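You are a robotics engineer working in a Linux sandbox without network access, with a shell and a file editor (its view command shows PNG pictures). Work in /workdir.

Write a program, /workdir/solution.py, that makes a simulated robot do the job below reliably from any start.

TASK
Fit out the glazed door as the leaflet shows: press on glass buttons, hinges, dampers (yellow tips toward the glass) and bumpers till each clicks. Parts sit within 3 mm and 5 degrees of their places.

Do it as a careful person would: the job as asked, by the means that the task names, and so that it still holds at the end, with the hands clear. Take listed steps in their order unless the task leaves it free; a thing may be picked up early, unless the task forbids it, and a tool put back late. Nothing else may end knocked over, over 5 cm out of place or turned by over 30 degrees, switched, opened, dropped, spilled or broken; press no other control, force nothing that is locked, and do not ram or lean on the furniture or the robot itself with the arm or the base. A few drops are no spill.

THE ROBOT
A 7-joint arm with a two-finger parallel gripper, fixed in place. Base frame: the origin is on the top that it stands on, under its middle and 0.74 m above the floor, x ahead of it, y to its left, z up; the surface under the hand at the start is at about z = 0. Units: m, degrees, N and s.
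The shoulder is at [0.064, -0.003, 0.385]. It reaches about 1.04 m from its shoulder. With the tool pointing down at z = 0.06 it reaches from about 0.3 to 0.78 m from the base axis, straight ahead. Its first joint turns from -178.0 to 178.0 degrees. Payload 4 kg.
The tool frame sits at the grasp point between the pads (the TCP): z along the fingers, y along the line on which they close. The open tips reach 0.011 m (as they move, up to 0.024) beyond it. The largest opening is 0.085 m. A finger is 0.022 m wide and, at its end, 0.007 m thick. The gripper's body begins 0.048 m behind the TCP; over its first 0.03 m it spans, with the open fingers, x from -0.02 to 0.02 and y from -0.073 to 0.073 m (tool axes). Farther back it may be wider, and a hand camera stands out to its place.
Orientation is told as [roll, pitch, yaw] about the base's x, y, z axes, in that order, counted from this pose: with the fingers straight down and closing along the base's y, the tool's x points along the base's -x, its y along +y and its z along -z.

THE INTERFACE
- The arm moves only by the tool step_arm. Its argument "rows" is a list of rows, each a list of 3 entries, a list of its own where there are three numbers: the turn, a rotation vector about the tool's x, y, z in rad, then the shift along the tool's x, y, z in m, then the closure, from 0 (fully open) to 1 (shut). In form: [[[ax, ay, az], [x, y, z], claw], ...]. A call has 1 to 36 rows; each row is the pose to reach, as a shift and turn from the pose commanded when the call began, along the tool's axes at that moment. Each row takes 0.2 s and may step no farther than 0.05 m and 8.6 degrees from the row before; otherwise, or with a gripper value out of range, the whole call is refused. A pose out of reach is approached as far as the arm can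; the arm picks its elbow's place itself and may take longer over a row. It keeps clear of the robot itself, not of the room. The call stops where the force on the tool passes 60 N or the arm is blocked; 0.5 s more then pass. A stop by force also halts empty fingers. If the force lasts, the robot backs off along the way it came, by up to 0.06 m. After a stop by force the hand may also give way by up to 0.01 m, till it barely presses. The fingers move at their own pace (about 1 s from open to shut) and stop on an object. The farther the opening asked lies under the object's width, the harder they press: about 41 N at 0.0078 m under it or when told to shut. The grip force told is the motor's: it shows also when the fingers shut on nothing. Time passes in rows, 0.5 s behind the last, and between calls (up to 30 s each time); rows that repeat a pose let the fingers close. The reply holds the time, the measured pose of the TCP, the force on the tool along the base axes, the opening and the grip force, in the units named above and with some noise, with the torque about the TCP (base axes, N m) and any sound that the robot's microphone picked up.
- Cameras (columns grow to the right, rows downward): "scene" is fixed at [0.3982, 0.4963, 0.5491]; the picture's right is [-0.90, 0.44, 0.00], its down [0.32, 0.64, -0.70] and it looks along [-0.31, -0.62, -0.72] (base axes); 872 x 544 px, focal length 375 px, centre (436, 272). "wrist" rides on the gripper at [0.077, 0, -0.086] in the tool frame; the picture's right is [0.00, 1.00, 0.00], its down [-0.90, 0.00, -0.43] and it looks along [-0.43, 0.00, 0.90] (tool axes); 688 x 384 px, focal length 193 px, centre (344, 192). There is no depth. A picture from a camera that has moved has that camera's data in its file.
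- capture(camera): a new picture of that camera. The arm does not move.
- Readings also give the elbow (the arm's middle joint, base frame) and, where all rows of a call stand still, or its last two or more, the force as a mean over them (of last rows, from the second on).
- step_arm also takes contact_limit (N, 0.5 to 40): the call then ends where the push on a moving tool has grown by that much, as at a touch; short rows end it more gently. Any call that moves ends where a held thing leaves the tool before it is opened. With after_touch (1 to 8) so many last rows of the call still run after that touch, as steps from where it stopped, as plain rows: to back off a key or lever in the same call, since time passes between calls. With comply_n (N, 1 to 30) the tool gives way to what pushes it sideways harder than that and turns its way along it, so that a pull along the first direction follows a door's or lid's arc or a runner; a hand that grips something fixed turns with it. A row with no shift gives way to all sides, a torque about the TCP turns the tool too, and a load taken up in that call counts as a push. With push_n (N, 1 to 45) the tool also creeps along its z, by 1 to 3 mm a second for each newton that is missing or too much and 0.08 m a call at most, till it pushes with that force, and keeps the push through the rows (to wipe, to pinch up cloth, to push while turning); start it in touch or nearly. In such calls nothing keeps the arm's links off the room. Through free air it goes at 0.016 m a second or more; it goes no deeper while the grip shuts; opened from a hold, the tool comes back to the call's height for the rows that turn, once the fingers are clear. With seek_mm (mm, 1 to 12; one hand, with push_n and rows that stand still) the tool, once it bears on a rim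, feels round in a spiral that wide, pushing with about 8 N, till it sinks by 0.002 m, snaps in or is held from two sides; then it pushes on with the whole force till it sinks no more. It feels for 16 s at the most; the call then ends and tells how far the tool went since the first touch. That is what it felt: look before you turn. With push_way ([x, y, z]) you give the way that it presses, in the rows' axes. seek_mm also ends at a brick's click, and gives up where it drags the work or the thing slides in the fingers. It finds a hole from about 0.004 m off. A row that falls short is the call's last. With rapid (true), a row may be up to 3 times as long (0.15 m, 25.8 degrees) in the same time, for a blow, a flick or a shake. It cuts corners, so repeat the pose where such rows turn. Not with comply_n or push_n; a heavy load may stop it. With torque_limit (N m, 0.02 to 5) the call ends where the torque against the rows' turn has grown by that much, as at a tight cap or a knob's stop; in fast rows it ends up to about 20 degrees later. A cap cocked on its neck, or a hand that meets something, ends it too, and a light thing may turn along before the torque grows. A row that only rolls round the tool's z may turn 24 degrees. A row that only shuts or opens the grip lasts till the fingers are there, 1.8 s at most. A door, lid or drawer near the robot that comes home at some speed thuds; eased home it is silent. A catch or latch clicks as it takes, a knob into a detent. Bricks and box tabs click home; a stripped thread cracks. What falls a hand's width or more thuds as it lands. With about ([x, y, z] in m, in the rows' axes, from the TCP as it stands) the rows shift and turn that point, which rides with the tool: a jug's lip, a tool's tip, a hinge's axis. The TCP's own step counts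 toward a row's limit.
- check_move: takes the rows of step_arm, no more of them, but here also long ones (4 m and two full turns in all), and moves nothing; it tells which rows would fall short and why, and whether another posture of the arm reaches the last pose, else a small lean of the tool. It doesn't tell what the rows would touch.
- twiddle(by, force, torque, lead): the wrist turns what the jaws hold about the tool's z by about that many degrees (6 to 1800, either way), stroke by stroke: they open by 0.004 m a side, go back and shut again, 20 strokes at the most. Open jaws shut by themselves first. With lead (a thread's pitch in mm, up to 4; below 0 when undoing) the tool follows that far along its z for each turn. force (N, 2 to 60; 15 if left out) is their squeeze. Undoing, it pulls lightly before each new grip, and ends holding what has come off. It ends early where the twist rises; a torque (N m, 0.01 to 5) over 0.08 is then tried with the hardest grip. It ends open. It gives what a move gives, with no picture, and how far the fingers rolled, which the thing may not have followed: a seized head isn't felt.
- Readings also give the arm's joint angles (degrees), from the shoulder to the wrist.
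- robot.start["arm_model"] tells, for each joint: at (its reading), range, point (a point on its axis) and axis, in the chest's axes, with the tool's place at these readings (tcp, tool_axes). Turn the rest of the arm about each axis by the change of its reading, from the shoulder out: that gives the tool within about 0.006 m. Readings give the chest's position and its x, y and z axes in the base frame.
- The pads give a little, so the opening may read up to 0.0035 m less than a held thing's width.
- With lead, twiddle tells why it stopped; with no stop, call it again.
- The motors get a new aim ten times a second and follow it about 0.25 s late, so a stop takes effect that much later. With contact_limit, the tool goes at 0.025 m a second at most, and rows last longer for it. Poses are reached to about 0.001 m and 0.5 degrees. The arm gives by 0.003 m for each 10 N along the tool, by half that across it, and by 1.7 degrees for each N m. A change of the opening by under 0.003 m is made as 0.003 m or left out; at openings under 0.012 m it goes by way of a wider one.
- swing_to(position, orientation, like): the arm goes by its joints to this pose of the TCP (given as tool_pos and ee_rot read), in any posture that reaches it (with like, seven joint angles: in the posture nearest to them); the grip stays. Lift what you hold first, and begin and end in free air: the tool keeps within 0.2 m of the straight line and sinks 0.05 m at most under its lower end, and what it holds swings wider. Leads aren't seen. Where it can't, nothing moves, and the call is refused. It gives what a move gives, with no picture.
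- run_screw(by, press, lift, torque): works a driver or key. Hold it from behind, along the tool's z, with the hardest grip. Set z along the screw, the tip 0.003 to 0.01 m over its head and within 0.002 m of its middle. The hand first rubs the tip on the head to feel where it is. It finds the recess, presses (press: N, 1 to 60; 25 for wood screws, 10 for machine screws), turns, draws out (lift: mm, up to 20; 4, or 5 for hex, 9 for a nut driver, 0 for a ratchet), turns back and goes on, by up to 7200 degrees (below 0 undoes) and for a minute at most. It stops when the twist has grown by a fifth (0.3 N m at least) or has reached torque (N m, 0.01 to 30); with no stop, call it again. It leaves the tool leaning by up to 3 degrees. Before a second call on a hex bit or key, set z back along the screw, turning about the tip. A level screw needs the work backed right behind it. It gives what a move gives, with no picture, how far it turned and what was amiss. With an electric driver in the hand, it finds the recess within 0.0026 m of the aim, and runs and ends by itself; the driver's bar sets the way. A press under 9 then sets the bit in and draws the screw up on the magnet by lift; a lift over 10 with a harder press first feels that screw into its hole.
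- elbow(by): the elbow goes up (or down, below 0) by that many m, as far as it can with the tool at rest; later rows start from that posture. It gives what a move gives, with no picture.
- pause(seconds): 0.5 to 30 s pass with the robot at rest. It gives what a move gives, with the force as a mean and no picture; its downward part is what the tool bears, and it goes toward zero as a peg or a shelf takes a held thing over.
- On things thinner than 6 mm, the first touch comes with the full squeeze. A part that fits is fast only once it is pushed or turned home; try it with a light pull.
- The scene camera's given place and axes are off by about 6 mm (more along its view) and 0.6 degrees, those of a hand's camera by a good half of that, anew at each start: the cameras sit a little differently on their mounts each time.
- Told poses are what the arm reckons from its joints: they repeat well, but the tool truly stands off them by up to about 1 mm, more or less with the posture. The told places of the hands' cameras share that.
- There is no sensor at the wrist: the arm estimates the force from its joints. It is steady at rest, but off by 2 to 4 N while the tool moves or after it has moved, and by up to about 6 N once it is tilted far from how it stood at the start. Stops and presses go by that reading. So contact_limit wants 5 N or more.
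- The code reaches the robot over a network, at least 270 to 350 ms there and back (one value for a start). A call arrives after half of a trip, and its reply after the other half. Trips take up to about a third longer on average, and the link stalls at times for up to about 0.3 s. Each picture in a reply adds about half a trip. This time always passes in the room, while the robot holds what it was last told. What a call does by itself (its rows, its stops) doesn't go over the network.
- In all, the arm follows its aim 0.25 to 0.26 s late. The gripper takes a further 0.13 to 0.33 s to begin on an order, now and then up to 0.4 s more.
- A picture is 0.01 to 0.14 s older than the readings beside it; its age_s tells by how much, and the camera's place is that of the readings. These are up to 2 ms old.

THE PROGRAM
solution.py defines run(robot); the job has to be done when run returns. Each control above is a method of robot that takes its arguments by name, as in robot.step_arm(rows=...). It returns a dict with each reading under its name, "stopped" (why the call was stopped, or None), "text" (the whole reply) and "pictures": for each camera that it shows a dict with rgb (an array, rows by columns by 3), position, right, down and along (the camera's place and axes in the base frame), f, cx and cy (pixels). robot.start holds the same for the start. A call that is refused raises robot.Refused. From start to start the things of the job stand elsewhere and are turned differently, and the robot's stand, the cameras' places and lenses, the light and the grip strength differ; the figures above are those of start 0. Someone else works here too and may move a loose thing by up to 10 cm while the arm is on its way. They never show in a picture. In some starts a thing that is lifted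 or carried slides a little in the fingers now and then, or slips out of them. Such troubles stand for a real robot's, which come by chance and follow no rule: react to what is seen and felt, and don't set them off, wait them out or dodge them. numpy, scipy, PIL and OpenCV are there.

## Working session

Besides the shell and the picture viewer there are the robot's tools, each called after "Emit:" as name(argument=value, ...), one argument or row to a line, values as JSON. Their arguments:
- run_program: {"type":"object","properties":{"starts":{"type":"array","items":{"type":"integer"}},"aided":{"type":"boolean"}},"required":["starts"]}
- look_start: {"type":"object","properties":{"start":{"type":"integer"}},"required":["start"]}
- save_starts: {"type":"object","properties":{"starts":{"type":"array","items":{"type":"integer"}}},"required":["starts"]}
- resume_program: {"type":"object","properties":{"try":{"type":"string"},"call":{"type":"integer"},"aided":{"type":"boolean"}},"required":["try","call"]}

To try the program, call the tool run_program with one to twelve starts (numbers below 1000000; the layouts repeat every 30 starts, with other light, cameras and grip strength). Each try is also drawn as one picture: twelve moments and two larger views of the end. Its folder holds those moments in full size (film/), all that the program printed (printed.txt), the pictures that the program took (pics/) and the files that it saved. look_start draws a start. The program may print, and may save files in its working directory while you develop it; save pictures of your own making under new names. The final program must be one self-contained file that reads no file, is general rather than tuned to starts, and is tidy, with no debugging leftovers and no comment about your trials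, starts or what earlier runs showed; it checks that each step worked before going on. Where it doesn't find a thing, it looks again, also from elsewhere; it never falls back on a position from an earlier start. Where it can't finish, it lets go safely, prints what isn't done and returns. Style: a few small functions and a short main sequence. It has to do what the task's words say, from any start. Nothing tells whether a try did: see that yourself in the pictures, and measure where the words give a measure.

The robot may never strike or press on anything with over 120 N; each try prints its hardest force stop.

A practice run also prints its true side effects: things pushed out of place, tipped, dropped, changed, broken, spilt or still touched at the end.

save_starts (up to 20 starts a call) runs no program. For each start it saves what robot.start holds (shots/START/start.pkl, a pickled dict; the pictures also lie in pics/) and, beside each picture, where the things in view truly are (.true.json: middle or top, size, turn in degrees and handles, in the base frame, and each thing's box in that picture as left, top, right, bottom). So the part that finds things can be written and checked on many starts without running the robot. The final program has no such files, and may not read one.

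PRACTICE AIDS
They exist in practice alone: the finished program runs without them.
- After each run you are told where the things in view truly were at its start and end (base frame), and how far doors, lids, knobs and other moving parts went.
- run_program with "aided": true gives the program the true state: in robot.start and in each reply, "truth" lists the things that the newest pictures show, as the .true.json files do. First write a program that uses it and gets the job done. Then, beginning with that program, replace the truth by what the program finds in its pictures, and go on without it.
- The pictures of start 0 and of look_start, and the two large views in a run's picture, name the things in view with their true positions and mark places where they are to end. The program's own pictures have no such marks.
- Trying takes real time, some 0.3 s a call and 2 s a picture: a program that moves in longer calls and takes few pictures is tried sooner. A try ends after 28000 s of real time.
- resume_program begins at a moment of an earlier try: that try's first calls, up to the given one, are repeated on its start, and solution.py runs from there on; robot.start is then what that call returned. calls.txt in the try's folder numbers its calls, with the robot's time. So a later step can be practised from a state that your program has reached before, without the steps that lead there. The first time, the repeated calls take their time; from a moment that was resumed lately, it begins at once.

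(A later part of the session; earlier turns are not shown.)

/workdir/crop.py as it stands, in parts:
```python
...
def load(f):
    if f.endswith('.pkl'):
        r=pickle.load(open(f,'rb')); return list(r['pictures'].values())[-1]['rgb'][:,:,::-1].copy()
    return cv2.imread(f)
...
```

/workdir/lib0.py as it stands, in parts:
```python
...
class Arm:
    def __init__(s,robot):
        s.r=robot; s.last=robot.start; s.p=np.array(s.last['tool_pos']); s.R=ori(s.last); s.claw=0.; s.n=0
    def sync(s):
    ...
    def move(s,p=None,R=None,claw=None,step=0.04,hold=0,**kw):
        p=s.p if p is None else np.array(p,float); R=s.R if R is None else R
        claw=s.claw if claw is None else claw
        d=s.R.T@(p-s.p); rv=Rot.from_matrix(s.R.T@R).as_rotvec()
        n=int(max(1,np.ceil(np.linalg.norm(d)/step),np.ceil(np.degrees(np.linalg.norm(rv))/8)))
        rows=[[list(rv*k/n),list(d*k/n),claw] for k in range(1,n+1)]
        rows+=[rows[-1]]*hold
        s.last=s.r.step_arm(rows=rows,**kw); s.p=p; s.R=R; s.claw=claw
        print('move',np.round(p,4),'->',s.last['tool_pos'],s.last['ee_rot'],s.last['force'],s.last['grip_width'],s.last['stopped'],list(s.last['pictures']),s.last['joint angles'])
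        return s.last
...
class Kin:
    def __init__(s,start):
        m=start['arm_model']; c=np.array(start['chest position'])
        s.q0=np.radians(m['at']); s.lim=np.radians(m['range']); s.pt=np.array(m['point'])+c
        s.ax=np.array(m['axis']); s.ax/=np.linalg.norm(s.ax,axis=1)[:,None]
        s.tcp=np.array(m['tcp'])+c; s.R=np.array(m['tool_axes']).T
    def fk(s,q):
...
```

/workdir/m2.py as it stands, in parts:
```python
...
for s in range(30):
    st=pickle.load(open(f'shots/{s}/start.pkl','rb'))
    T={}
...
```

View /workdir/v/a.png

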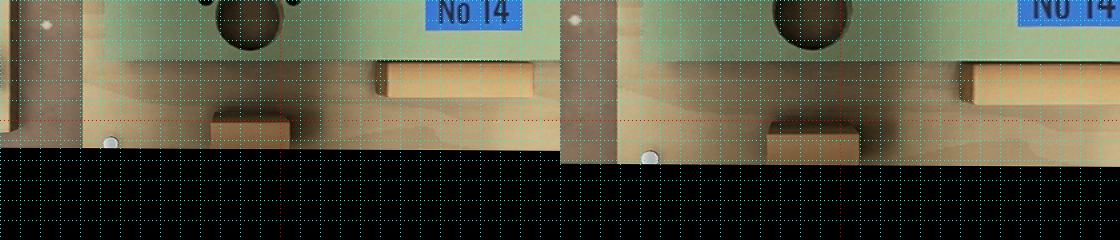

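```bash
mkdir -p /workdir/src; cd /workdir; cat > src/a_geom.py <<'E'
"""Fits out a glazed door: glass buttons, cup hinges, dampers and bumpers, in the leaflet's order.

Lengths are in metres, poses are 4 x 4 matrices, and the hand's pose is that of its fingertips.
"""
from collections import namedtuple
from itertools import product

import cv2
import numpy as np
from scipy import ndimage
from scipy.optimize import least_squares
from scipy.spatial.transform import Rotation

MM = 0.001
UP = np.array([0.0, 0.0, 1.0])


class Trouble(Exception):
    """A step that did not work out."""


# ---------------------------------------------------------------- geometry

def shift(*xyz):
    xyz = np.stack(np.broadcast_arrays(*xyz), -1) if len(xyz) == 3 else np.asarray(xyz[0], float)
    pose = np.tile(np.eye(4), xyz.shape[:-1] + (1, 1))
    pose[..., :3, 3] = xyz
    return pose


def spin(vector):
    vector = np.asarray(vector, float)
    pose = shift(np.zeros_like(vector))
    pose[..., :3, :3] = Rotation.from_rotvec(vector.reshape(-1, 3)).as_matrix().reshape(vector.shape + (3,))
    return pose


def turn(axis, degrees):
    return spin(np.radians(degrees)[..., None] * np.eye(3)["xyz".index(axis)])


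def nudge(step):
    """The pose of a shift and a rotation vector, six numbers in all."""
    return shift(step[..., :3]) @ spin(step[..., 3:])


def inverse(pose):
    return np.linalg.inv(pose)


def origin(pose):
    return pose[..., :3, 3]


def carry(pose, points):
    return points @ np.swapaxes(pose[..., :3, :3], -1, -2) + pose[..., None, :3, 3]


def unit(vector):
    return vector / np.maximum(np.linalg.norm(vector, axis=-1, keepdims=True), 1e-12)


def distance(a, b):
    return np.linalg.norm(np.subtract(a, b), axis=-1)


def angle(a, b):
    return np.degrees(np.arccos(np.clip((unit(a) * unit(b)).sum(-1), -1, 1)))


def grid(*axes):
    return [a.ravel() for a in np.meshgrid(*axes, indexing="ij")]


def combine(first, second):
    return (first.reshape(-1, 1, 4, 4) @ second.reshape(1, -1, 4, 4)).reshape(-1, 4, 4)


def box(x, y, z, frame=np.eye(4)):
    """A solid block from its spans in millimetres, as its middle's pose and its half sizes."""
    spans = np.array([x, y, z]) * MM
    return frame @ shift(spans.mean(1)), np.abs(spans[:, 1] - spans[:, 0]) / 2


def clearance(centres, radii, boxes):
    """The least gap between each set of balls and the boxes; below zero where they overlap."""
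    least = np.full(centres.shape[:-2], np.inf)
    for pose, half in boxes:
        out = np.abs((centres - origin(pose)) @ pose[:3, :3]) - half
        gap = np.linalg.norm(np.maximum(out, 0), axis=-1) + np.minimum(out.max(-1), 0) - radii
        least = np.minimum(least, gap.min(-1))
    return least

E
cat > src/b_arm.py <<'E'

# ---------------------------------------------------------------- the arm

TCP_TO_TIP = 0.024
WRIST_TO_TIP = 0.3335
OPEN = 0.085
DOWN = np.diag([-1.0, 1.0, -1.0, 1.0])
PLATE = box((-102, 123), (-131, 217), (70, 103))
FOOT = [box((-85, 85), (-36, 36), (0, 70), shift(0.06, 0, 0) @ turn("z", a)) for a in (0, 45, 90, 135)]
POST = [box((-28, 28), (-12, 12), (100, 1500), shift(-0.056, 0.17, 0) @ turn("z", a)) for a in (0, 45, 90, 135)]
COLUMN = box((10, 110), (-50, 50), (100, 430))
STAND = [PLATE] + FOOT + POST


def hand_balls(opening):
    """Balls that wrap the fingers, the gripper's body and its fittings, with a margin on all but the pads."""
    half = opening / 2 / MM
    back = max(0.0, opening / MM - 30) ** 2 / 230
    balls = [(x, side * (half + y), -z - back, 1) for side in (-1, 1) for x in (-10, 0, 10)
             for y in (1, 6.5) for z in (1, 9, 18, 28, 38)]
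    balls += [(x, side * y, z, r) for side in (-1, 1) for x in (-8, 8) for y, z, r in
              ((half + 11, -48 - back, 12), (half + 20, -64, 14), (0.25 * half + 48, -86, 15), (22, -92, 16), (45, -108, 15))]
    balls += [(0, 0, z, 44) for z in (-145, -175, -205, -235, -265)] + [(0, 0, -300, 56), (0, 0, -335, 60)]
    balls += [(81, 0, -130, 27), (55, 0, -140, 18)] + [(62, y, -181, 25) for y in (-30, 0, 30)]
    balls += [(-45, y, z, 18) for y in (-12, 12) for z in (-122, -143)]
    balls = np.array(balls) * MM
    return balls[:, :3], balls[:, 3]


class Arm:
    """Kinematics, clearance checks and the robot's moves."""

    def __init__(self, robot):
        self.robot, self.closure, self.heard = robot, 0.0, []
        model, chest = robot.start["arm_model"], np.array(robot.start["chest position"])
        self.axes, self.pivots = unit(np.array(model["axis"])), np.array(model["point"]) + chest
        self.tool = shift(np.array(model["tcp"]) + chest)
        self.tool[:3, :3] = Rotation.from_matrix(np.array(model["tool_axes"]).T).as_matrix()
        links = self.links(-np.array(model["at"]))
        self.tool = links[6] @ self.tool @ shift(0, 0, TCP_TO_TIP)
        self.pivots = carry(links, self.pivots[:, None])[:, 0]
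        self.axes = (links[:, :3, :3] @ self.axes[..., None])[..., 0]
        self.limits = np.array(model["range"])
        self.note(robot.start)

    def note(self, reply):
        self.reply, self.joints = reply, np.array(reply["joint angles"])
        turned = spin(Rotation.from_euler("xyz", reply["ee_rot"], degrees=True).as_rotvec())
        self.pose = shift(reply["tool_pos"]) @ turned @ DOWN @ shift(0, 0, TCP_TO_TIP)
        self.width, self.force = reply["grip_width"], np.array(reply["force"])
        if reply.get("heard"):
            self.heard.append(str(reply["heard"]))
        return reply

    def links(self, joints):
        pose, poses = np.eye(4), []
        for k in range(joints.shape[-1]):
            step = spin(np.radians(joints[..., k, None]) * self.axes[k])
            step[..., :3, 3] = self.pivots[k] - step[..., :3, :3] @ self.pivots[k]
            pose = pose @ step
            poses.append(pose)
        return np.stack(poses, -3)

    def skeleton(self, joints):
        """The links' poses and the places of the shoulder, the elbow and the wrist."""
        links = self.links(joints)
        points = np.array([self.pivots[1], self.pivots[3], origin(self.tool @ shift(0, 0, -WRIST_TO_TIP))])
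        return links, carry(links[..., [0, 2, 3], :, :], points[:, None])[..., 0, :]

    def solve(self, poses, swivel, flipped):
        """Joint angles for each pose with the given elbow swivel and wrist side, and their room to the limits."""
        wrist = origin(poses @ shift(0, 0, -WRIST_TO_TIP))
        reach = wrist - self.pivots[1]
        joints = np.zeros(wrist.shape[:-1] + (4,)) + (0, 35, 0, 100)
        joints[..., 2] = swivel
        joints[..., 0] = np.degrees(np.arctan2(reach[..., 1], reach[..., 0])) + 0.6 * joints[..., 2]
        for _ in range(9):
            links, points = self.skeleton(joints)
            axes = (links[..., [0, 1, 3], :3, :3] @ self.axes[[0, 1, 3], :, None])[..., 0]
            rates = np.cross(axes, points[..., 2:, :] - carry(links, self.pivots[:4, None])[..., [0, 1, 3], 0, :])
            miss = wrist - points[..., 2, :]
            step = np.linalg.solve(rates @ np.swapaxes(rates, -1, -2) + 1e-4 * np.eye(3), rates @ miss[..., None])
            joints[..., [0, 1, 3]] += np.clip(np.degrees(step[..., 0]), -25, 25)
        rest = (inverse(links[..., 3, :, :]) @ poses @ inverse(self.tool))[..., :3, :3]
        side = np.where(flipped, -1, 1) * np.ones(rest.shape[:-2])
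        sense = np.sign(self.axes[[4, 5, 6], [2, 1, 2]])
        side = side * sense[1]
        hand = np.stack([np.arctan2(side * rest[..., 1, 2], side * rest[..., 0, 2]),
                         side * np.arccos(np.clip(rest[..., 2, 2], -1, 1)),
                         np.arctan2(side * rest[..., 2, 1], -side * rest[..., 2, 0])], -1)
        joints = np.concatenate([joints, np.degrees(hand) * sense], -1)
        room = np.minimum(joints - self.limits[:, 0], self.limits[:, 1] - joints) - (8, 4, 8, 2, 15, 6, 12)
        return joints, np.where(np.linalg.norm(miss, axis=-1) < 2 * MM, room.min(-1), -90)

    def arm_gap(self, joints, boxes):
        points = self.skeleton(joints[..., :4])[1]
        along = np.linspace(0.2, 1, 7)[:, None]
        centres = [points[..., k:k + 1, :] * (1 - along) + points[..., k + 1:k + 2, :] * along for k in (0, 1)]
        return clearance(np.concatenate(centres, -2), 0.065, boxes + STAND)

    def hand_gap(self, poses, opening, boxes):
        centres, radii = hand_balls(opening)
        return clearance(carry(poses, centres), radii, boxes + STAND + [COLUMN])

    def postures(self, paths, boxes):
        """For each path of hand poses: the best joint angles to begin it with, and their cost (inf if none do)."""
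        swivel, flipped = grid([-60, -30, 0, 30, 60], [False, True])
        poses = np.repeat(paths[:, None], len(swivel), 1)
        joints, room = self.solve(poses, swivel[:, None], flipped[:, None])
        jumps = np.abs(np.diff(joints, axis=2)).max((2, 3), initial=0)
        first = joints[:, :, 0]
        cost = (np.abs(swivel) / 60 + np.abs(first[..., 4]) / 90 + np.abs(first - self.joints).max(-1) / 200
                + np.clip(1 - np.abs(joints[..., 5]).min(-1) / 20, 0, 1) + np.clip(1 - room.min(-1) / 8, 0, 1))
        good = (room.min(-1) > 0) & (jumps < 70)
        good[good] = self.arm_gap(joints[good], boxes).min(-1) > 0
        cost[~good] = np.inf
        best = cost.argmin(1)
        return first[np.arange(len(paths)), best], cost.min(1)

    def choose(self, paths, costs, opening, boxes):
        """The cheapest of the paths that the hand and the arm can follow: its index and its first joint angles."""
        order, best = np.argsort(costs), (np.inf, None, None)
        for chunk in np.array_split(order, max(1, len(order) // 100)):
            if not len(chunk) or costs[chunk[0]] >= best[0]:
                break
            chunk = chunk[self.hand_gap(paths[chunk], opening, boxes).min(-1) > 0]
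            if len(chunk):
                joints, effort = self.postures(paths[chunk], boxes)
                k = np.argmin(costs[chunk] + effort)
                best = min(best, (costs[chunk[k]] + effort[k], chunk[k], joints[k]), key=lambda entry: entry[0])
        if best[1] is None:
            raise Trouble("no clear way for the arm")
        return best[1:]

    def route(self, goal, boxes):
        """Joint angles to pass on the way to the goal, rising as far as is needed to keep clear."""
        start, gaps = self.joints, []
        for rise, fold in product((0, 8, 16, 28, 42, 60), (0, 1)):
            lift = np.array([0, -rise, 0, -fold * rise / 2, 0, 0, 0])
            corners = [start, 0.95 * start + 0.05 * goal + lift, 0.05 * start + 0.95 * goal + lift, goal]
            corners = np.clip(corners, *self.limits.T) if rise else np.array([start, goal])
            steps = np.concatenate([np.linspace(a, b, 3 + int(np.abs(b - a).max() / 3))
                                    for a, b in zip(corners, corners[1:])])
            poses = self.links(steps)[:, 6] @ self.tool
            gap = np.minimum(self.hand_gap(poses, self.width, boxes), self.arm_gap(steps, boxes) + 0.03)
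            gone = np.minimum(distance(origin(poses), origin(poses[0])), distance(origin(poses), origin(poses[-1])))
            wanted = np.minimum(0.05, min(gap[0], gap[-1]) - 0.004 + 0.3 * gone)
            gaps.append(((gap - wanted).min(), gap.min(), corners))
            if gaps[-1][0] >= 0:
                break
        _, gap, corners = max(gaps, key=lambda entry: entry[0])
        if gap < min(0, self.hand_gap(self.pose, self.width, boxes)) - 0.004:
            raise Trouble("no clear route")
        return np.concatenate([np.linspace(a, b, 2 + int(np.abs(b - a).max() / 70))[1:]
                               for a, b in zip(corners, corners[1:])])

    def travel(self, pose, joints, boxes):
        stops = self.route(joints, boxes)
        for stop, target in zip(stops, [*(self.links(stops[:-1])[:, 6] @ self.tool), pose]):
            tcp = target @ shift(0, 0, -TCP_TO_TIP)
            angles = Rotation.from_matrix((tcp @ DOWN)[:3, :3]).as_euler("xyz", degrees=True)
            try:
                self.note(self.robot.swing_to(position=origin(tcp).tolist(), orientation=angles.tolist(), like=stop.tolist()))
            except self.robot.Refused as refusal:
                raise Trouble(f"a swing was refused: {refusal}") from None
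            if distance(origin(self.pose), origin(target)) > 0.01:
                raise Trouble("a swing fell short")

    def move(self, pose, pace=0.03, rest=1, **options):
        """Moves the fingertips along a straight line; tells whether they got there."""
        to_tcp = shift(0, 0, -TCP_TO_TIP)
        step = inverse(self.pose) @ pose
        twist = Rotation.from_matrix(step[:3, :3]).as_rotvec()
        count = int(min(30, 1 + max(np.linalg.norm(origin(step)) / pace, np.degrees(np.linalg.norm(twist)) / 6)))
        rows = []
        for part in [*np.linspace(0, 1, count + 1)[1:], *[1.0] * rest]:
            tcp = inverse(to_tcp) @ nudge(np.r_[origin(step), twist] * part) @ to_tcp
            rows.append([(twist * part).tolist(), origin(tcp).tolist(), self.closure])
        self.note(self.robot.step_arm(rows=rows, **options))
        return not self.reply["stopped"] and distance(origin(self.pose), origin(pose)) < 0.003

    def settle(self, pose):
        for _ in range(3):
            if distance(origin(self.pose), origin(pose)) > 0.3 * MM:
                self.move(pose)

    def stay(self, rows=1, **options):
        return self.note(self.robot.step_arm(rows=[[[0, 0, 0], [0, 0, 0], self.closure]] * rows, **options))

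    def grip(self, opening):
        self.closure = float(np.clip(1 - opening / OPEN, 0, 1))
        self.stay()

E
cat > t.py <<'E'
exec(open('src/a_geom.py').read()+open('src/b_arm.py').read())
import pickle,time
class R: pass
for s in (0,1,9):
    r=R(); r.start=pickle.load(open(f'shots/{s}/start.pkl','rb')); a=Arm(r)
    print(a.axes.round(3).tolist(),a.pivots.round(4).tolist(),a.tool.round(3).tolist())
    print(a.joints,a.solve(a.pose,a.joints[2],False))
    q=np.array([-32.8, 59.1, 45.7, 100.2, -56.8, 47.2, -73.5]); T=a.links(q)[6]@a.tool; print(origin(T@shift(0,0,-.024)),a.solve(T,45.7,False),a.solve(T,45.7,True))
t=time.time(); P=(shift(.3,.2,.1)@turn('z',np.arange(0,360,3.6))@DOWN)[:,None].repeat(3,1); j,c=a.postures(P,[]); print(time.time()-t,c[::10]); t=time.time();a.hand_gap(P,.04,[]);print(time.time()-t)
E
python3 t.py
```

```text
[[0.0, 0.0, 1.0], [-0.0, 1.0, 0.0], [-0.0, 0.0, -1.0], [-0.0, 1.0, -0.0], [-0.0, 0.0, -1.0], [-0.0, 1.0, 0.0], [-0.0, 0.0, -1.0]] [[0.06, -0.0001, 0.2567], [0.06, -0.0054, 0.385], [0.06, -0.0118, 0.5954], [0.06, -0.0055, 0.8058], [0.0601, 0.0009, 1.0142], [0.0601, 0.0011, 1.1201], [0.0601, 0.0012, 1.2876]] [[-1.0, 0.0, 0.0, 0.06], [-0.0, -1.0, -0.0, 0.001], [0.0, -0.0, 1.0, 1.454], [0.0, 0.0, 0.0, 1.0]]
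[ 51.8  15.9  -5.6  97.6   1.7  66.6 122.2] (array([ 51.8160026 ,  15.91347471,  -5.6       ,  97.59310319,
         1.66090936,  66.58219755, 122.13627946]), array(40.86372054))
[ 0.29879241 -0.42032414  0.0697221 ] (array([-32.82222378,  59.08475347,  45.7       , 100.15308631,
       -56.72634701,  47.23043931, -73.56288757]), array(42.84691369)) (array([-32.82222378,  59.08475347,  45.7       , 100.15308631,
       123.27365299, -47.23043931, 106.43711243]), array(36.72634701))
[[0.0, 0.0, 1.0], [0.0, 1.0, 0.0], [0.0, 0.0, -1.0], [-0.0, 1.0, -0.0], [0.0, -0.0, -1.0], [-0.0, 1.0, -0.0], [-0.0, -0.0, -1.0]] [[0.0599, 0.0001, 0.2566], [0.0599, -0.0053, 0.3849], [0.0599, -0.0117, 0.5954], [0.0599, -0.0053, 0.8057], [0.0598, 0.0011, 1.0142], [0.0598, 0.0014, 1.12], [0.0598, 0.0015, 1.2874]] [[-1.0, 0.0, 0.0, 0.06], [-0.0, -1.0, 0.0, 0.002], [0.0, 0.0, 1.0, 1.454], [0.0, 0.0, 0.0, 1.0]]
[ -41.5   29.4    4.7   82.7   -2.5   68.  -133.6] (array([ -41.44704204,   29.44979421,    4.7       ,   82.70166698,
         -2.49628423,   67.95619691, -133.61266924]), array(29.38733076))
[ 0.29890414 -0.42013596  0.06963554] (array([-32.81504671,  59.08596937,  45.7       , 100.14253031,
       -56.74121052,  47.24665705, -73.55421976]), array(42.85746969)) (array([-32.81504671,  59.08596937,  45.7       , 100.14253031,
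       123.25878948, -47.24665705, 106.44578024]), array(36.74121052))
[[0.0, 0.0, 1.0], [0.0, 1.0, 0.0], [0.0, 0.0, -1.0], [0.0, 1.0, -0.0], [0.0, -0.0, -1.0], [0.0, 1.0, -0.0], [0.0, -0.0, -1.0]] [[0.0599, 0.0, 0.2565], [0.0599, -0.0054, 0.3848], [0.0599, -0.0117, 0.5953], [0.0598, -0.0054, 0.8055], [0.0597, 0.001, 1.014], [0.0598, 0.0012, 1.1199], [0.0598, 0.0014, 1.2873]] [[-1.0, -0.0, -0.0, 0.06], [0.0, -1.0, 0.0, 0.001], [-0.0, 0.0, 1.0, 1.453], [0.0, 0.0, 0.0, 1.0]]
[ -62.2   20.6    5.8  107.5   -2.6   52.  -110.7] (array([ -62.23811544,   20.60053466,    5.8       ,  107.54870601,
         -2.59593714,   51.97772042, -110.73251918]), array(35.45129399))
[ 0.29885727 -0.42028194  0.06953867] (array([-32.81369151,  59.09557762,  45.7       , 100.13493757,
       -56.75270544,  47.24314563, -73.5572644 ]), array(42.86506243)) (array([-32.81369151,  59.09557762,  45.7       , 100.13493757,
       123.24729456, -47.24314563, 106.4427356 ]), array(36.75270544))
0.12757205963134766 [1.49888223 1.65689851 0.75187919 0.75171435 0.75151267 0.75135117
 0.77822052 0.95835678 1.13850318 1.31866527]
0.029454946517944336
```

```bash
cd /workdir; df -h . | tail -1; cat > src/c_view.py <<'E'

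# ---------------------------------------------------------------- pictures

class View:
    """One picture with its camera; mount is the correction of the camera's told pose."""

    def __init__(self, picture, mount=np.zeros(6), hand=None, opening=OPEN):
        self.rgb, self.focal, self.hand = picture["rgb"], picture["f"], hand
        self.centre = np.array([picture["cx"], picture["cy"]]) - 0.5
        self.told = shift(picture["position"])
        self.told[:3, :3] = Rotation.from_matrix(np.array([picture[k] for k in ("right", "down", "along")]).T).as_matrix()
        self.pose = self.told @ nudge(mount)
        self.tone = np.log(cv2.GaussianBlur(self.rgb.astype(np.float32), (0, 0), 0.6) + 6)
        self.free = np.ones(self.rgb.shape[:2], np.float32)
        if hand is not None:
            self.cover_hand(opening / 2 / MM)

    def cover_hand(self, half):
        back = max(0.0, 2 * half - 30) ** 2 / 230
        hulls = [list(product((-30, 30), (-42, 42), (-100, -76)))]
        for side in (-1, 1):
            hulls.append(list(product((-11.5, 11.5), (side * (half - 0.5), side * (half + 9)), (0.5 - back, -40 - back))))
            knuckle = list(product((-15, 15), (side * (half + 1), side * (half + 20)), (-36 - back,)))
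            hulls.append(knuckle + list(product((-21, 21), (side * 6, side * 76), (-96,))))
            hulls.append(knuckle + list(product((-16, 16), (side * (half + 38),), (-52 - back, -96))))
        for hull in hulls:
            pixels = self.project(carry(self.hand, np.array(hull) * MM)).astype(np.float32)
            cv2.fillConvexPoly(self.free, np.round(cv2.convexHull(pixels)).astype(np.int32), 0)

    def project(self, points, pose=None):
        pose = self.pose if pose is None else pose
        local = (points - origin(pose)) @ pose[:3, :3]
        return local[..., :2] / np.maximum(local[..., 2:], 0.01) * self.focal + self.centre

    def ray(self, pixels):
        slope = (np.asarray(pixels, float) - self.centre) / self.focal
        return unit(slope @ self.pose[:3, :2].T + self.pose[:3, 2])

    def ground(self, pixels, height):
        ray = self.ray(pixels)
        return origin(self.pose) + ray * (height - self.pose[2, 3]) / np.minimum(ray[..., 2:], -0.01)

    def flat(self, image, frame, size, cell):
        """The image as seen square on to the frame's x-y plane: rows follow y, columns x."""
        x, y = (np.arange(-round(s / cell / 2), round(s / cell / 2) + 1) * cell for s in size)
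        points = carry(frame, np.stack([*np.meshgrid(x, y), np.zeros((len(y), len(x)))], -1))
        return sample(image, self.project(points))


def sample(image, pixels):
    """Bilinear values of the image at the pixels; zero outside."""
    places = np.clip(pixels, -9, 9999).astype(np.float32).reshape(-1, 2)
    count = len(places)
    places = np.pad(places, ((0, 1024 - count % 1024), (0, 0))).reshape(-1, 1024, 2)
    values = cv2.remap(image, places, None, cv2.INTER_LINEAR)
    return values.reshape((-1,) + image.shape[2:])[:count].reshape(pixels.shape[:-1] + image.shape[2:])


def ramp(value, low, high):
    return np.clip((value - low) / (high - low), 0, 1)


# ---------------------------------------------------------------- the door

DOOR_TOP = 0.0345
BUTTON_HOLES = [(x, y) for x in (0.14, -0.14) for y in (0.045, -0.045)]
CUP_HOLES = [(0.115, -0.1175), (-0.115, -0.1175)]
BUMPER_HOLES = [(0.17, 0.12), (-0.17, 0.12)]
SMALL_HOLES = ([(x, y, 0.005) for x, y in BUTTON_HOLES] + [(x, y, 0.008) for x, y in BUMPER_HOLES]
               + [(x + side, y + 0.0095, 0.008) for x, y in CUP_HOLES for side in (-0.0225, 0.0225)])


def door_boxes(door):
    """The bench, the door in its jig, and the strip behind it where the leaflet and the wall are."""
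    bench = door @ shift(0, 0, -DOOR_TOP)
    spans = [((-1500, 1500), (-1000, 1000), (-100, 0)), ((-212, 212), (-212, 162), (0, 15)),
             ((-190, 190), (-140, 140), (0, 34.5)), ((-208, 208), (-32, 32), (0, 30)), ((-42, 42), (-160, 160), (0, 30)),
             ((94, 136), (-196, -170), (0, 38.5)), ((-136, -94), (-196, -170), (0, 38.5)),
             ((-1500, 1500), (390, 600), (0, 2000)), ((-800, -560), (255, 400), (0, 200)), ((540, 800), (230, 400), (0, 80))]
    leaflet = box((-290, 290), (-100, 0), (0, 320), bench @ shift(0, 0.185, 0) @ turn("x", -27.0) @ turn("z", 180.0))
    return [box(*span, bench) for span in spans] + [leaflet]


def spot_door(views):
    """A rough pose of the door's top from its green frame and the blue label on its hinge side."""
    cell, centre = 0.004, shift(0.35, 0, DOOR_TOP)
    seen, green, blue = 1e-3, 0, 0
    for view in views:
        r, g, b = cv2.split(view.tone)
        layers = [view.free * (view.tone.max(-1) > 3.7), ramp(g - r, -0.02, 0.08) * ramp(g - b, 0.15, 0.27), ramp(b - r, 0.3, 0.6)]
        layers = view.flat(cv2.merge([layer.astype(np.float32) for layer in layers]), centre, (1.2, 1.6), cell)
        seen, green, blue = seen + layers[..., 0], green + layers[..., 0] * layers[..., 1], blue + layers[..., 0] * layers[..., 2]
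    green, blue = ((layer / np.maximum(seen, 1)).astype(np.float32) for layer in (green, blue))
    points = np.stack([*np.meshgrid(*[np.arange(-68, 69) * cell] * 2), np.zeros((137, 137))], -1)
    best = (0, None)
    for yaw in np.arange(0, 360, 1.5):
        x, y, _ = np.moveaxis(carry(turn("z", -yaw), points), -1, 0)
        inside = (np.abs(x) < 0.19) & (np.abs(y) < 0.14)
        frame = inside & ((np.abs(x) > 0.13) | (np.abs(y) > 0.08))
        shape = (2.0 * frame - ((np.abs(x) < 0.215) & (np.abs(y) < 0.165))) / frame.sum()
        label = (np.abs(x) < 0.035) & (np.abs(y + 0.112) < 0.025)
        score = cv2.filter2D(green, -1, shape.astype(np.float32)) + cv2.filter2D(blue, -1, label.astype(np.float32) / 400)
        row, column = np.unravel_index(score.argmax(), score.shape)
        place = shift((column - score.shape[1] // 2) * cell, (row - score.shape[0] // 2) * cell, 0)
        best = max(best, (score.max(), centre @ place @ turn("z", yaw)), key=lambda entry: entry[0])
    return best


def spot_hole(view, frame, diameter, radius):
    """The pixel of the middle of a dark hole that lies within the radius of the frame's origin, or None."""
    cell, size = 0.25 * MM, 2 * radius + 2 * diameter
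    green, free = (view.flat(layer, frame, (size, size), cell) for layer in (view.rgb[..., 1].astype(np.float32), view.free))
    paint = np.percentile(green, 70)
    labels, count = ndimage.label(green < 0.62 * paint)
    for k in range(1, count + 1):
        blob = labels == k
        around = ndimage.binary_dilation(blob, iterations=6)
        if not 0.55 < blob.sum() * cell ** 2 / (np.pi / 4 * diameter ** 2) < 1.3 or free[around].min() < 1:
            continue
        weight = ramp(green, 0.85 * np.median(green[around & ~ndimage.binary_dilation(blob, iterations=4)]), 0.45 * paint)
        y, x = (np.array(ndimage.center_of_mass(weight * around)) - len(green) // 2) * cell
        if np.hypot(x, y) < radius:
            return view.project(origin(frame @ shift(x, y, 0)))
    return None


def gauge_door(views, door, radius):
    """The door's pose and the camera's mount that best explain where the small holes appear."""
    sights = [(view, np.array([x, y, 0]), spot_hole(view, door @ shift(x, y, 0), diameter, radius))
              for view in views for x, y, diameter in SMALL_HOLES]
    sights = [sight for sight in sights if sight[2] is not None]
    if len(sights) < 12:
        raise Trouble("too few of the door's holes were seen")
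    spread = np.array([0.004] * 3 + [0.007] * 3 + [0.02, 0.02, 0.0005, 0.1])

    def moved(x):
        return door @ nudge(np.r_[x[6:9], 0, 0, x[9]])

    def misses(x):
        pose, mount = moved(x), nudge(x[:6])
        return np.concatenate([view.project(carry(pose, hole[None])[0], view.told @ mount) - pixel
                               for view, hole, pixel in sights] + [0.3 * x / spread])

    fit = least_squares(misses, np.zeros(10), x_scale=spread, loss="soft_l1", f_scale=0.5)
    return moved(fit.x), fit.x[:6], fit.fun[:-10]

E
cat > dev.py <<'E'
import pickle,time,json,glob,sys,os
exec(''.join(open(f).read() for f in sorted(glob.glob('/workdir/src/[a-d]_*.py'))))
def truths(s):
    T={}
    for c in ('scene','wrist'):
        for t in json.load(open(f'shots/{s}/pics/000_{c}.true.json'))['things']: T[(t['name'],tuple(t['centre']))]=t
    return list(T.values())
def tip_of(r): return shift(r['tool_pos'])@spin(Rotation.from_euler('xyz',r['ee_rot'],degrees=True).as_rotvec())@DOWN@shift(0,0,TCP_TO_TIP)
def yaw_of(T): return np.degrees(np.arctan2(T[1,0],T[0,0]))
def tile(ims,cols):
    ims=list(ims); h=max(i.shape[0] for i in ims); w=max(i.shape[1] for i in ims)
    ims=[np.pad(i,((0,h-i.shape[0]),(0,w-i.shape[1]),(0,0))) for i in ims]
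    while len(ims)%cols: ims.append(ims[0]*0)
    return np.vstack([np.hstack(ims[i:i+cols]) for i in range(0,len(ims),cols)])
def save(n,im): cv2.imwrite(f'/workdir/v/{n}',np.ascontiguousarray(im[...,::-1]))
E
cat > t.py <<'E'
exec(open('dev.py').read())
for s in range(30):
    st=pickle.load(open(f'shots/{s}/start.pkl','rb')); t0=time.time()
    V=[View(st['pictures']['scene']),View(st['pictures']['wrist'],hand=tip_of(st))]
    sc,D=spot_door(V); t=[t for t in truths(s) if t['name']=='glazed door']
    print(s,round(float(sc),2),origin(D)[:2].round(3),yaw_of(D).round(1),(((origin(D)-t[0]['centre'])[:2]*1e3).round(),t[0]['yaw']) if t else '',round(time.time()-t0,1))
x=np.load('cal1.npy')[:6]; ims=[]
for n,w in (('door8',.0852),('claw0.5',.0424),('claw0.7',.025),('claw0.8',.017)):
    r=pickle.load(open(f'runs/006_start1/{n}.pkl','rb')); p=r['pictures']['wrist']; v=View(p,x)
    T=v.told@inverse(shift(.077,0,-.11)@np.array([[0,-.9033,-.429,0],[1,0,0,0],[0,-.429,.9033,0],[0,0,0,1]]))
    v=View(p,x,T,w); im=(255*(v.rgb/255)**.6).astype(np.uint8); im[cv2.Canny((v.free*255).astype(np.uint8),50,100)>0]=(255,0,0); ims.append(im[160:])
save('a.png',tile(ims,2))
E
python3 t.py
```

```text
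/dev/vda        252G  1.6G   80G   2% /
0 0.59 [0.402 0.1  ] -45.0 (array([  6., -13.]), -45.0) 2.9
1 0.75 [ 0.354 -0.104] -90.0 (array([-6., -4.]), -90.0) 2.9
2 0.56 [0.362 0.16 ] -45.0 (array([ 1., 11.]), -45.0) 2.8
3 0.85 [ 0.37  -0.244] -90.0 (array([10.,  6.]), -90.0) 2.8
4 0.3 [ 0.366 -0.096] -90.0 (array([6., 4.]), -90.0) 2.8
5 0.42 [0.366 0.212] -90.0 (array([ 6., 12.]), -90.0) 2.7
6 0.56 [0.394 0.116] -46.5 (array([-2.,  3.]), -45.0) 2.8
7 0.54 [0.362 0.   ] -90.0 (array([2., 0.]), -90.0) 2.8
8 0.33 [0.394 0.116] -45.0 (array([-2.,  3.]), -45.0) 3.1
9 0.65 [ 0.358 -0.096] -90.0 (array([-2.,  4.]), -90.0) 3.0
10 0.79 [0.318 0.184] -45.0  3.0
11 0.82 [0.466 0.056] -45.0 (array([-1., 13.]), -45.0) 3.7
12 0.71 [ 0.354 -0.144] -90.0 (array([-6.,  6.]), -90.0) 3.2
13 0.14 [0.366 0.   ] -90.0 (array([6., 0.]), -90.0) 3.0
14 0.62 [ 0.362 -0.156] -90.0 (array([ 2., -6.]), -90.0) 3.0
15 0.71 [ 0.314 -0.2  ] -90.0 (array([4., 0.]), -90.0) 3.0
16 0.42 [ 0.374 -0.1  ] -90.0 (array([14.,  0.]), -90.0) 2.9
17 0.45 [0.326 0.18 ] -45.0 (array([ 1., -4.]), -45.0) 2.9
18 0.47 [ 0.362 -0.104] -88.5 (array([ 2., -4.]), -90.0) 2.9
19 0.26 [ 0.358 -0.1  ] -88.5 (array([-2.,  0.]), -90.0) 2.9
20 0.32 [0.37  0.104] -90.0  2.9
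21 0.75 [0.358 0.108] -90.0 (array([-2.,  8.]), -90.0) 3.0
22 0.81 [ 0.362 -0.096] -90.0 (array([2., 4.]), -90.0) 2.9
23 0.48 [0.35  0.148] -45.0 (array([-11.,   0.]), -45.0) 2.9
24 0.59 [ 0.354 -0.248] -88.5 (array([-6.,  2.]), -90.0) 2.9
25 0.52 [ 0.366 -0.1  ] -90.0 (array([6., 0.]), -90.0) 2.9
26 0.67 [0.358 0.1  ] -91.5 (array([-2.,  0.]), -90.0) 3.0
27 0.76 [ 0.354 -0.1  ] -90.0 (array([-6.,  0.]), -90.0) 3.0
28 0.87 [ 0.31  -0.244] -90.0 (array([0., 6.]), -90.0) 2.9
29 0.67 [ 0.358 -0.248] -88.5  3.0
```

View /workdir/v/a.png

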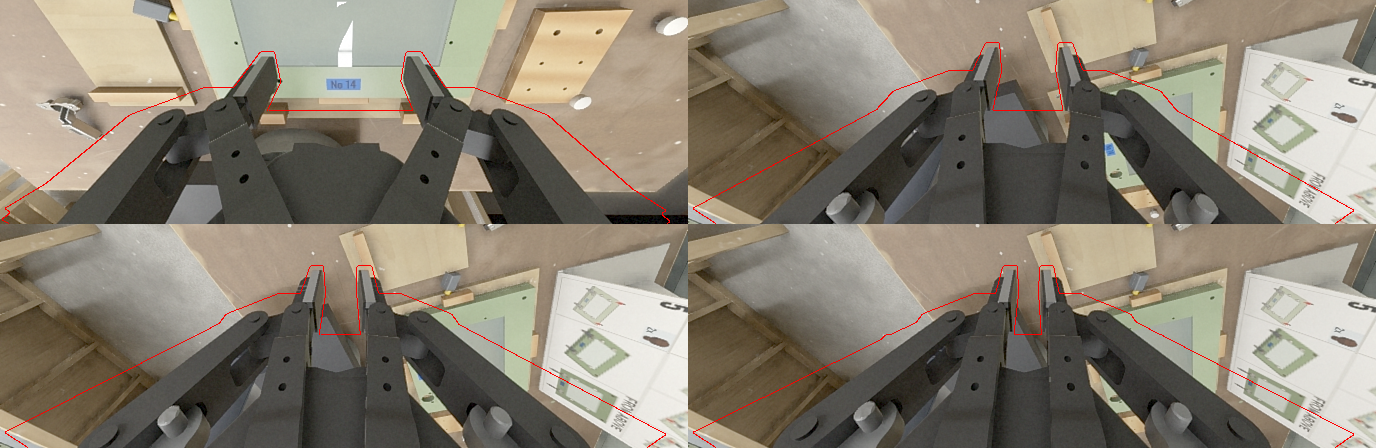

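```bash
cd /workdir; sed -i 's/hulls = \[list(product((-30, 30), (-42, 42), (-100, -76)))\]/hulls = [list(product((-21, 21), (-42, 42), (-100, -76)))]/' src/c_view.py
cat > src/e_look.py <<'E'

# ---------------------------------------------------------------- looking

def attitudes(leans, yaw_step):
    """Hand orientations that lean by the given angles in all directions, and each one's lean."""
    lean, toward, yaw = grid(leans, np.arange(0, 360, 45), np.arange(0, 360, yaw_step))
    keep = (lean > 0) | (toward == 0)
    lean, toward, yaw = lean[keep], toward[keep], yaw[keep]
    return turn("z", toward) @ turn("y", lean) @ turn("z", yaw - toward) @ DOWN, lean


class Eyes:
    def __init__(self, robot):
        self.arm, self.mount, self.door = Arm(robot), np.zeros(6), None

    def boxes(self):
        return door_boxes(self.door)

    def picture(self):
        picture = self.arm.robot.capture(camera="wrist")["pictures"]["wrist"]
        return View(picture, self.mount, self.arm.pose, self.arm.width)

    def look(self, target, spots, heading=None, leans=(0, 15, 30, 45)):
        """Pictures from a hand that has the target at each of the spots of its own frame in turn."""
        turned, lean = attitudes(leans, 20)
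        back = np.array([0, 0.025, 0.05])
        paths = shift(target) @ turned[:, None, None] @ shift(0, 0, -back)[:, None] @ shift(-np.array(spots))
        cost = lean[:, None] / 20 + back * 40
        if heading is not None:
            cost = cost + angle(turned[:, :3, 0], heading)[:, None] / 20
        paths, boxes = paths.reshape(-1, len(spots), 4, 4), self.boxes()
        index, joints = self.arm.choose(paths, cost.ravel(), self.arm.width, grown(boxes, 0.012))
        self.arm.travel(paths[index, 0], joints, boxes)
        views = []
        for pose in paths[index]:
            self.arm.move(pose, rest=2)
            views.append(self.picture())
        return views

    def find_door(self):
        start = self.arm.robot.start["pictures"]
        views = [View(start["scene"]), View(start["wrist"], hand=self.arm.pose)]
        score, self.door = spot_door(views)
        views = self.look(origin(self.door), [(0.02, 0, 0.15)], -self.door[:3, 1])
        score, self.door = spot_door(views)
        for (x, y), heading, lean in (((0.13, -0.08), (0, -1), 0), ((0.15, 0.07), (1, 0), 0), ((0, 0.04), (0, 1), 0),
                                      ((-0.15, 0.07), (-1, 1), 15), ((-0.13, -0.08), (0, 1), 30)):
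            views += self.look(origin(self.door @ shift(x, y, 0)), [(0.05, 0, 0.05 + 0.08 * (x == 0))],
                               self.door[:3, :2] @ heading, range(lean, 50, 15))
        door, mount, _ = gauge_door(views, self.door, 0.014)
        for view in views:
            view.pose = view.told @ nudge(mount)
        self.door, self.mount, misses = gauge_door(views, door, 0.003)
        print('door', score, origin(self.door), np.degrees(np.arctan2(self.door[1, 0], self.door[0, 0])), self.mount.round(4), len(misses) // 2, misses.std())


def grown(boxes, margin):
    return [(pose, half + margin) for pose, half in boxes]
E
cat > collect.py <<'E'

import pickle,time
def run(robot):
    log=[]; e=Eyes(robot); T={}; t0=time.time()
    cap=robot.capture
    class Spy:
        def __getattr__(s,n): return getattr(robot,n)
        def capture(s,camera):
            r=cap(camera=camera); p=dict(r['pictures'][camera]); p['rgb']=cv2.imencode('.png',p['rgb'])[1]
            log.append(dict(tag=tag[0],pic=p,hand=e.arm.pose,width=e.arm.width,truth=r['truth']))
            for t in r['truth']: T[(t['name'],tuple(np.round(t['centre'][:2],3)))]=t
            return r
    e.arm.robot=Spy(); tag=['door']
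    e.find_door()
    for side in (1,-1):
        tag[0]='survey'
        for x,y in ((.3,-.18),(.52,-.18),(.52,.06),(.3,.06)):
            try: e.look(origin(e.door@shift(side*x,y,-DOOR_TOP)),[(0.05,0,0.2)])
            except Trouble as x_: print('survey',side,x,y,x_)
        for t in list(T.values()):
            if t['name'] in ('glass button','door bumper','cup hinge','clip-on damper') and carry(inverse(e.door),np.array([t['centre']]))[0,0]*side>0:
                tag[0]=t
                try: e.look(np.array(t['centre'])+np.r_[np.random.randn(2)*.004,0],[(0.07,0.065,0.055),(0.07,-0.065,0.055),(-0.015,0,0.055)])
                except Trouble as x_: print('look',t,x_)
    pickle.dump(dict(log=log,door=e.door,mount=e.mount),open('data.pkl','wb'))
    print(len(log),'pictures',round(time.time()-t0))
E
cat src/{a,b,c,e}_*.py collect.py > solution.py
```

```text
(no output)
```

Emit:
run_program(
  starts=[35,47],
  aided=true,
)

```text
start 35: the program ran to its end; ended at 208 s after 123 calls; force stops 0; side effects: none; picture: runs/010_start35/film.png
truly, at the start (base frame, m): glass button middle [0.392, -0.104, 0.008], turned -139.0 degrees; glass button middle [0.401, -0.032, 0.01], turned 129.0 degrees; glass button middle [0.367, -0.132, 0.01], turned 52.0 degrees; glass button middle [0.316, -0.207, 0.01], turned 23.0 degrees; cup hinge middle [0.5, 0.618, 0.011], turned -37.0 degrees; cup hinge middle [0.218, 0.49, 0.023], turned -92.0 degrees; clip-on damper middle [0.234, 0.683, 0.01], turned 56.0 degrees; clip-on damper middle [0.484, 0.484, 0.01], turned 100.0 degrees; door bumper middle [0.45, -0.136, 0.007], turned -166.0 degrees; door bumper middle [0.065, -0.171, 0.007], turned -63.0 degrees; glazed door middle [0.36,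 0.2, 0.025], turned -90.0 degrees; leaflet middle [0.652, 0.206, 0.133], turned -90.0 degrees
truly, at the end (base frame, m): glass button middle [0.392, -0.104, 0.008], turned -139.0 degrees; glass button middle [0.401, -0.032, 0.01], turned 129.0 degrees; glass button middle [0.367, -0.132, 0.01], turned 52.0 degrees; glass button middle [0.316, -0.207, 0.01], turned 23.0 degrees; cup hinge middle [0.5, 0.618, 0.011], turned -37.0 degrees; cup hinge middle [0.218, 0.49, 0.023], turned -92.0 degrees; clip-on damper middle [0.234, 0.683, 0.01], turned 56.0 degrees; clip-on damper middle [0.484, 0.484, 0.01], turned 100.0 degrees; door bumper middle [0.45, -0.136, 0.007], turned -166.0 degrees; door bumper middle [0.065, -0.171, 0.007], turned -63.0 degrees; hinge board middle [0.261, 0.527, 0.012], turned -92.0 degrees; leaflet middle [0.652, 0.206, 0.133], turned -90.0 degrees; glazed door middle [0.36, 0.2, 0.025], turned -90.0 degrees; wood glue bottle middle [0.665, 0.82, 0.093], turned -100.0 degrees
door 0.6830337 [0.3604874  0.20003305 0.03311349] -90.0241370207093 [ 0.0025 -0.0008 -0.0019  0.004  -0.0006  0.0012] 35 0.10267710322174527
44 pictures 91

start 47: the program ran to its end; ended at 228 s after 125 calls; force stops 0; side effects: none; picture: runs/010_start47/film.png
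truly, at the start (base frame, m): glass button middle [0.635, -0.156, 0.01], turned -115.0 degrees; glass button middle [0.348, -0.16, 0.01], turned -22.0 degrees; glass button middle [0.413, -0.05, 0.008], turned 30.0 degrees; glass button middle [0.425, -0.268, 0.01], turned -133.0 degrees; cup hinge middle [0.105, 0.433, 0.014], turned -143.0 degrees; cup hinge middle [0.011, 0.292, 0.023], turned -48.0 degrees; clip-on damper middle [0.064, 0.364, 0.018], turned 77.0 degrees; clip-on damper middle [-0.089, 0.464, 0.01], turned 148.0 degrees; door bumper middle [0.535, 0.028, 0.007], turned -13.0 degrees; door bumper middle [0.615, -0.007, 0.007], turned 16.0 degrees; leaflet middle [0.558, 0.372, 0.133], turned -48.0 degrees; glazed door middle [0.325, 0.184, 0.025], turned -45.0 degrees
truly, at the end (base frame, m): glass button middle [0.635, -0.156, 0.01], turned -115.0 degrees; glass button middle [0.348, -0.16, 0.01], turned -22.0 degrees; glass button middle [0.413, -0.05, 0.008], turned 30.0 degrees; glass button middle [0.425, -0.268, 0.01], turned -133.0 degrees; cup hinge middle [0.105, 0.433, 0.014], turned -143.0 degrees; cup hinge middle [0.011, 0.292, 0.023], turned -48.0 degrees; clip-on damper middle [0.064, 0.364, 0.018], turned 77.0 degrees; clip-on damper middle [-0.089, 0.464, 0.01], turned 148.0 degrees; door bumper middle [0.535, 0.028, 0.007], turned -13.0 degrees; door bumper middle [0.615, -0.007, 0.007], turned 16.0 degrees; hinge board middle [0.016, 0.348, 0.012], turned -48.0 degrees; wood glue bottle middle [0.103, 0.838, 0.093], turned -55.0 degrees
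door 0.9511312 [0.32531602 0.1841442  0.0331767 ] -44.94008591268112 [-0.0001  0.0001 -0.0025  0.0062 -0.0031 -0.0055] 44 0.2302834460435371
survey -1 0.3 -0.18 a swing was refused: it found no way there; nothing moved
43 pictures 97
```

```bash
cd /workdir; cat >> dev.py <<'E'
def load(d):
    D=pickle.load(open(d+'/data.pkl','rb'))
    for e in D['log']:
        p=dict(e['pic']); p['rgb']=cv2.imdecode(p['rgb'],1); e['view']=View(p,D['mount'],e['hand'],e['width'])
    G=[]
    for e in D['log']:
        if isinstance(e['tag'],dict):
            if G and G[-1][0] is e['tag']: G[-1][1].append(e['view'])
            else: G.append((e['tag'],[e['view']]))
    D['groups']=G; D['survey']=[e['view'] for e in D['log'] if e['tag']=='survey']; D['doorviews']=[e['view'] for e in D['log'] if e['tag']=='door']
    return D
def patch(v,P,r,sc):
    u,w=v.project(np.array(P)); M=np.array([[sc,0,(r-u)*sc],[0,sc,(r-w)*sc]]); return cv2.warpAffine(v.rgb,M,(int(2*r*sc),)*2,flags=cv2.INTER_CUBIC),M
E
cat > t.py <<'E'
exec(open('dev.py').read())
D=load('runs/010_start35'); E=load('runs/010_start47')
ims=[]
for t,V in D['groups']+E['groups'][:4]+E['groups'][-4:]:
    r={'cup hinge':80,'clip-on damper':48}.get(t['name'],28)
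    ims+=[cv2.resize(patch(v,t['centre'],r,80/r)[0],(160,160)) for v in V]
save('a.jpg',tile(ims,9))
save('b.jpg',tile([cv2.resize(v.rgb,None,fx=.55,fy=.55,interpolation=cv2.INTER_AREA) for v in D['survey']],4))
E
python3 t.py
```

```text
(no output)
```

View /workdir/v/a.jpg

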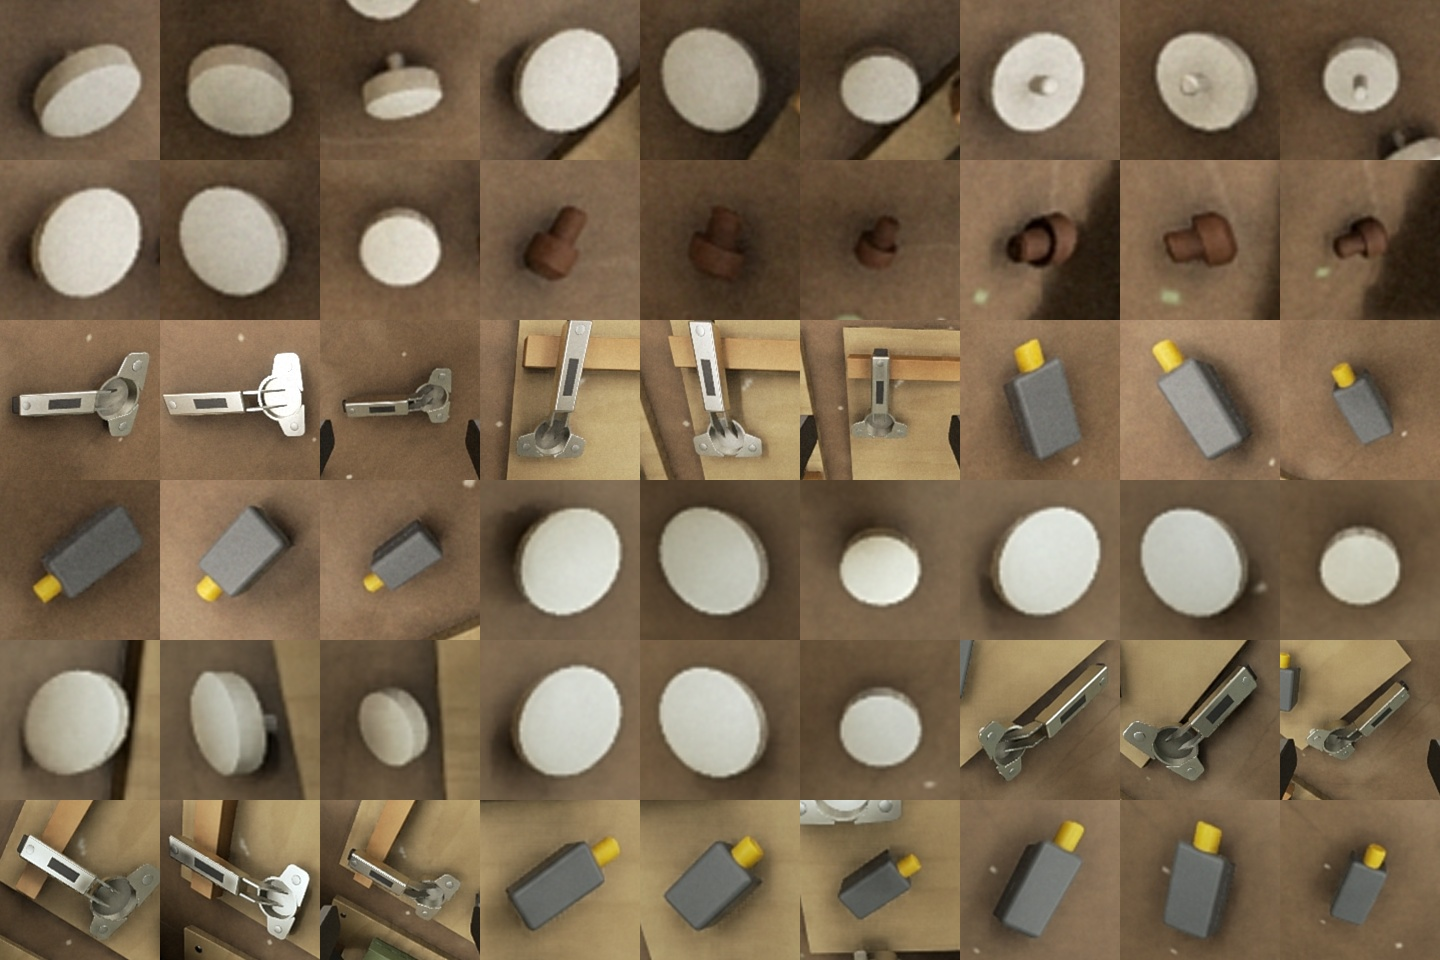

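View /workdir/v/b.jpg

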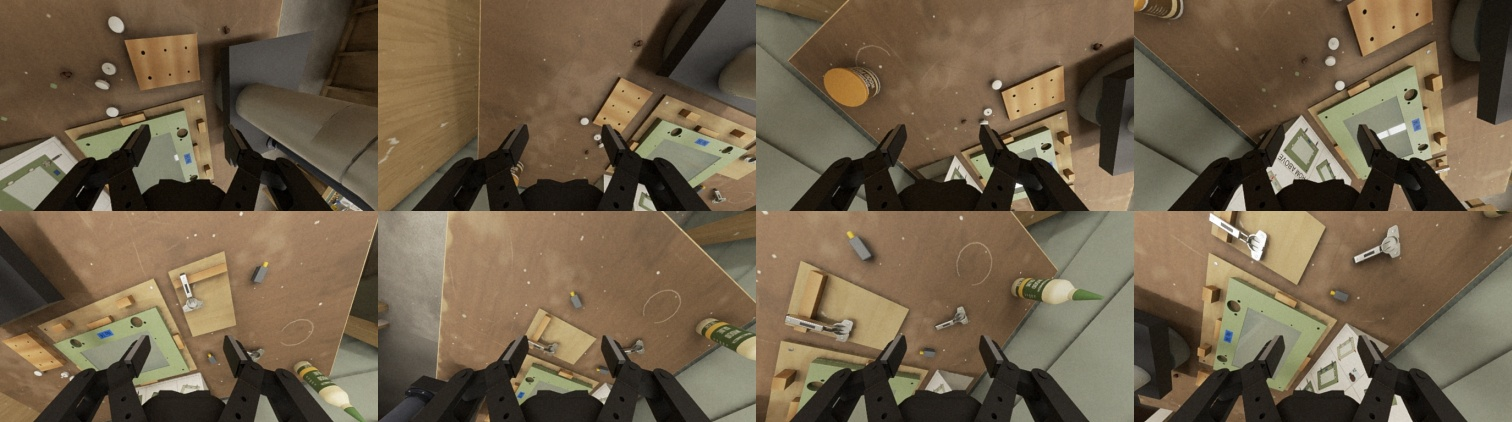

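```bash
cd /workdir; sed -i 's/\[(0.05,0,0.2)\]/[(0.05,0,0.16)]/' collect.py; sed -i 's/^DOOR_TOP = .*/DOOR_TOP = 0.034/' src/c_view.py; cat src/{a,b,c,e}_*.py collect.py > solution.py
```

```text
(no output)
```

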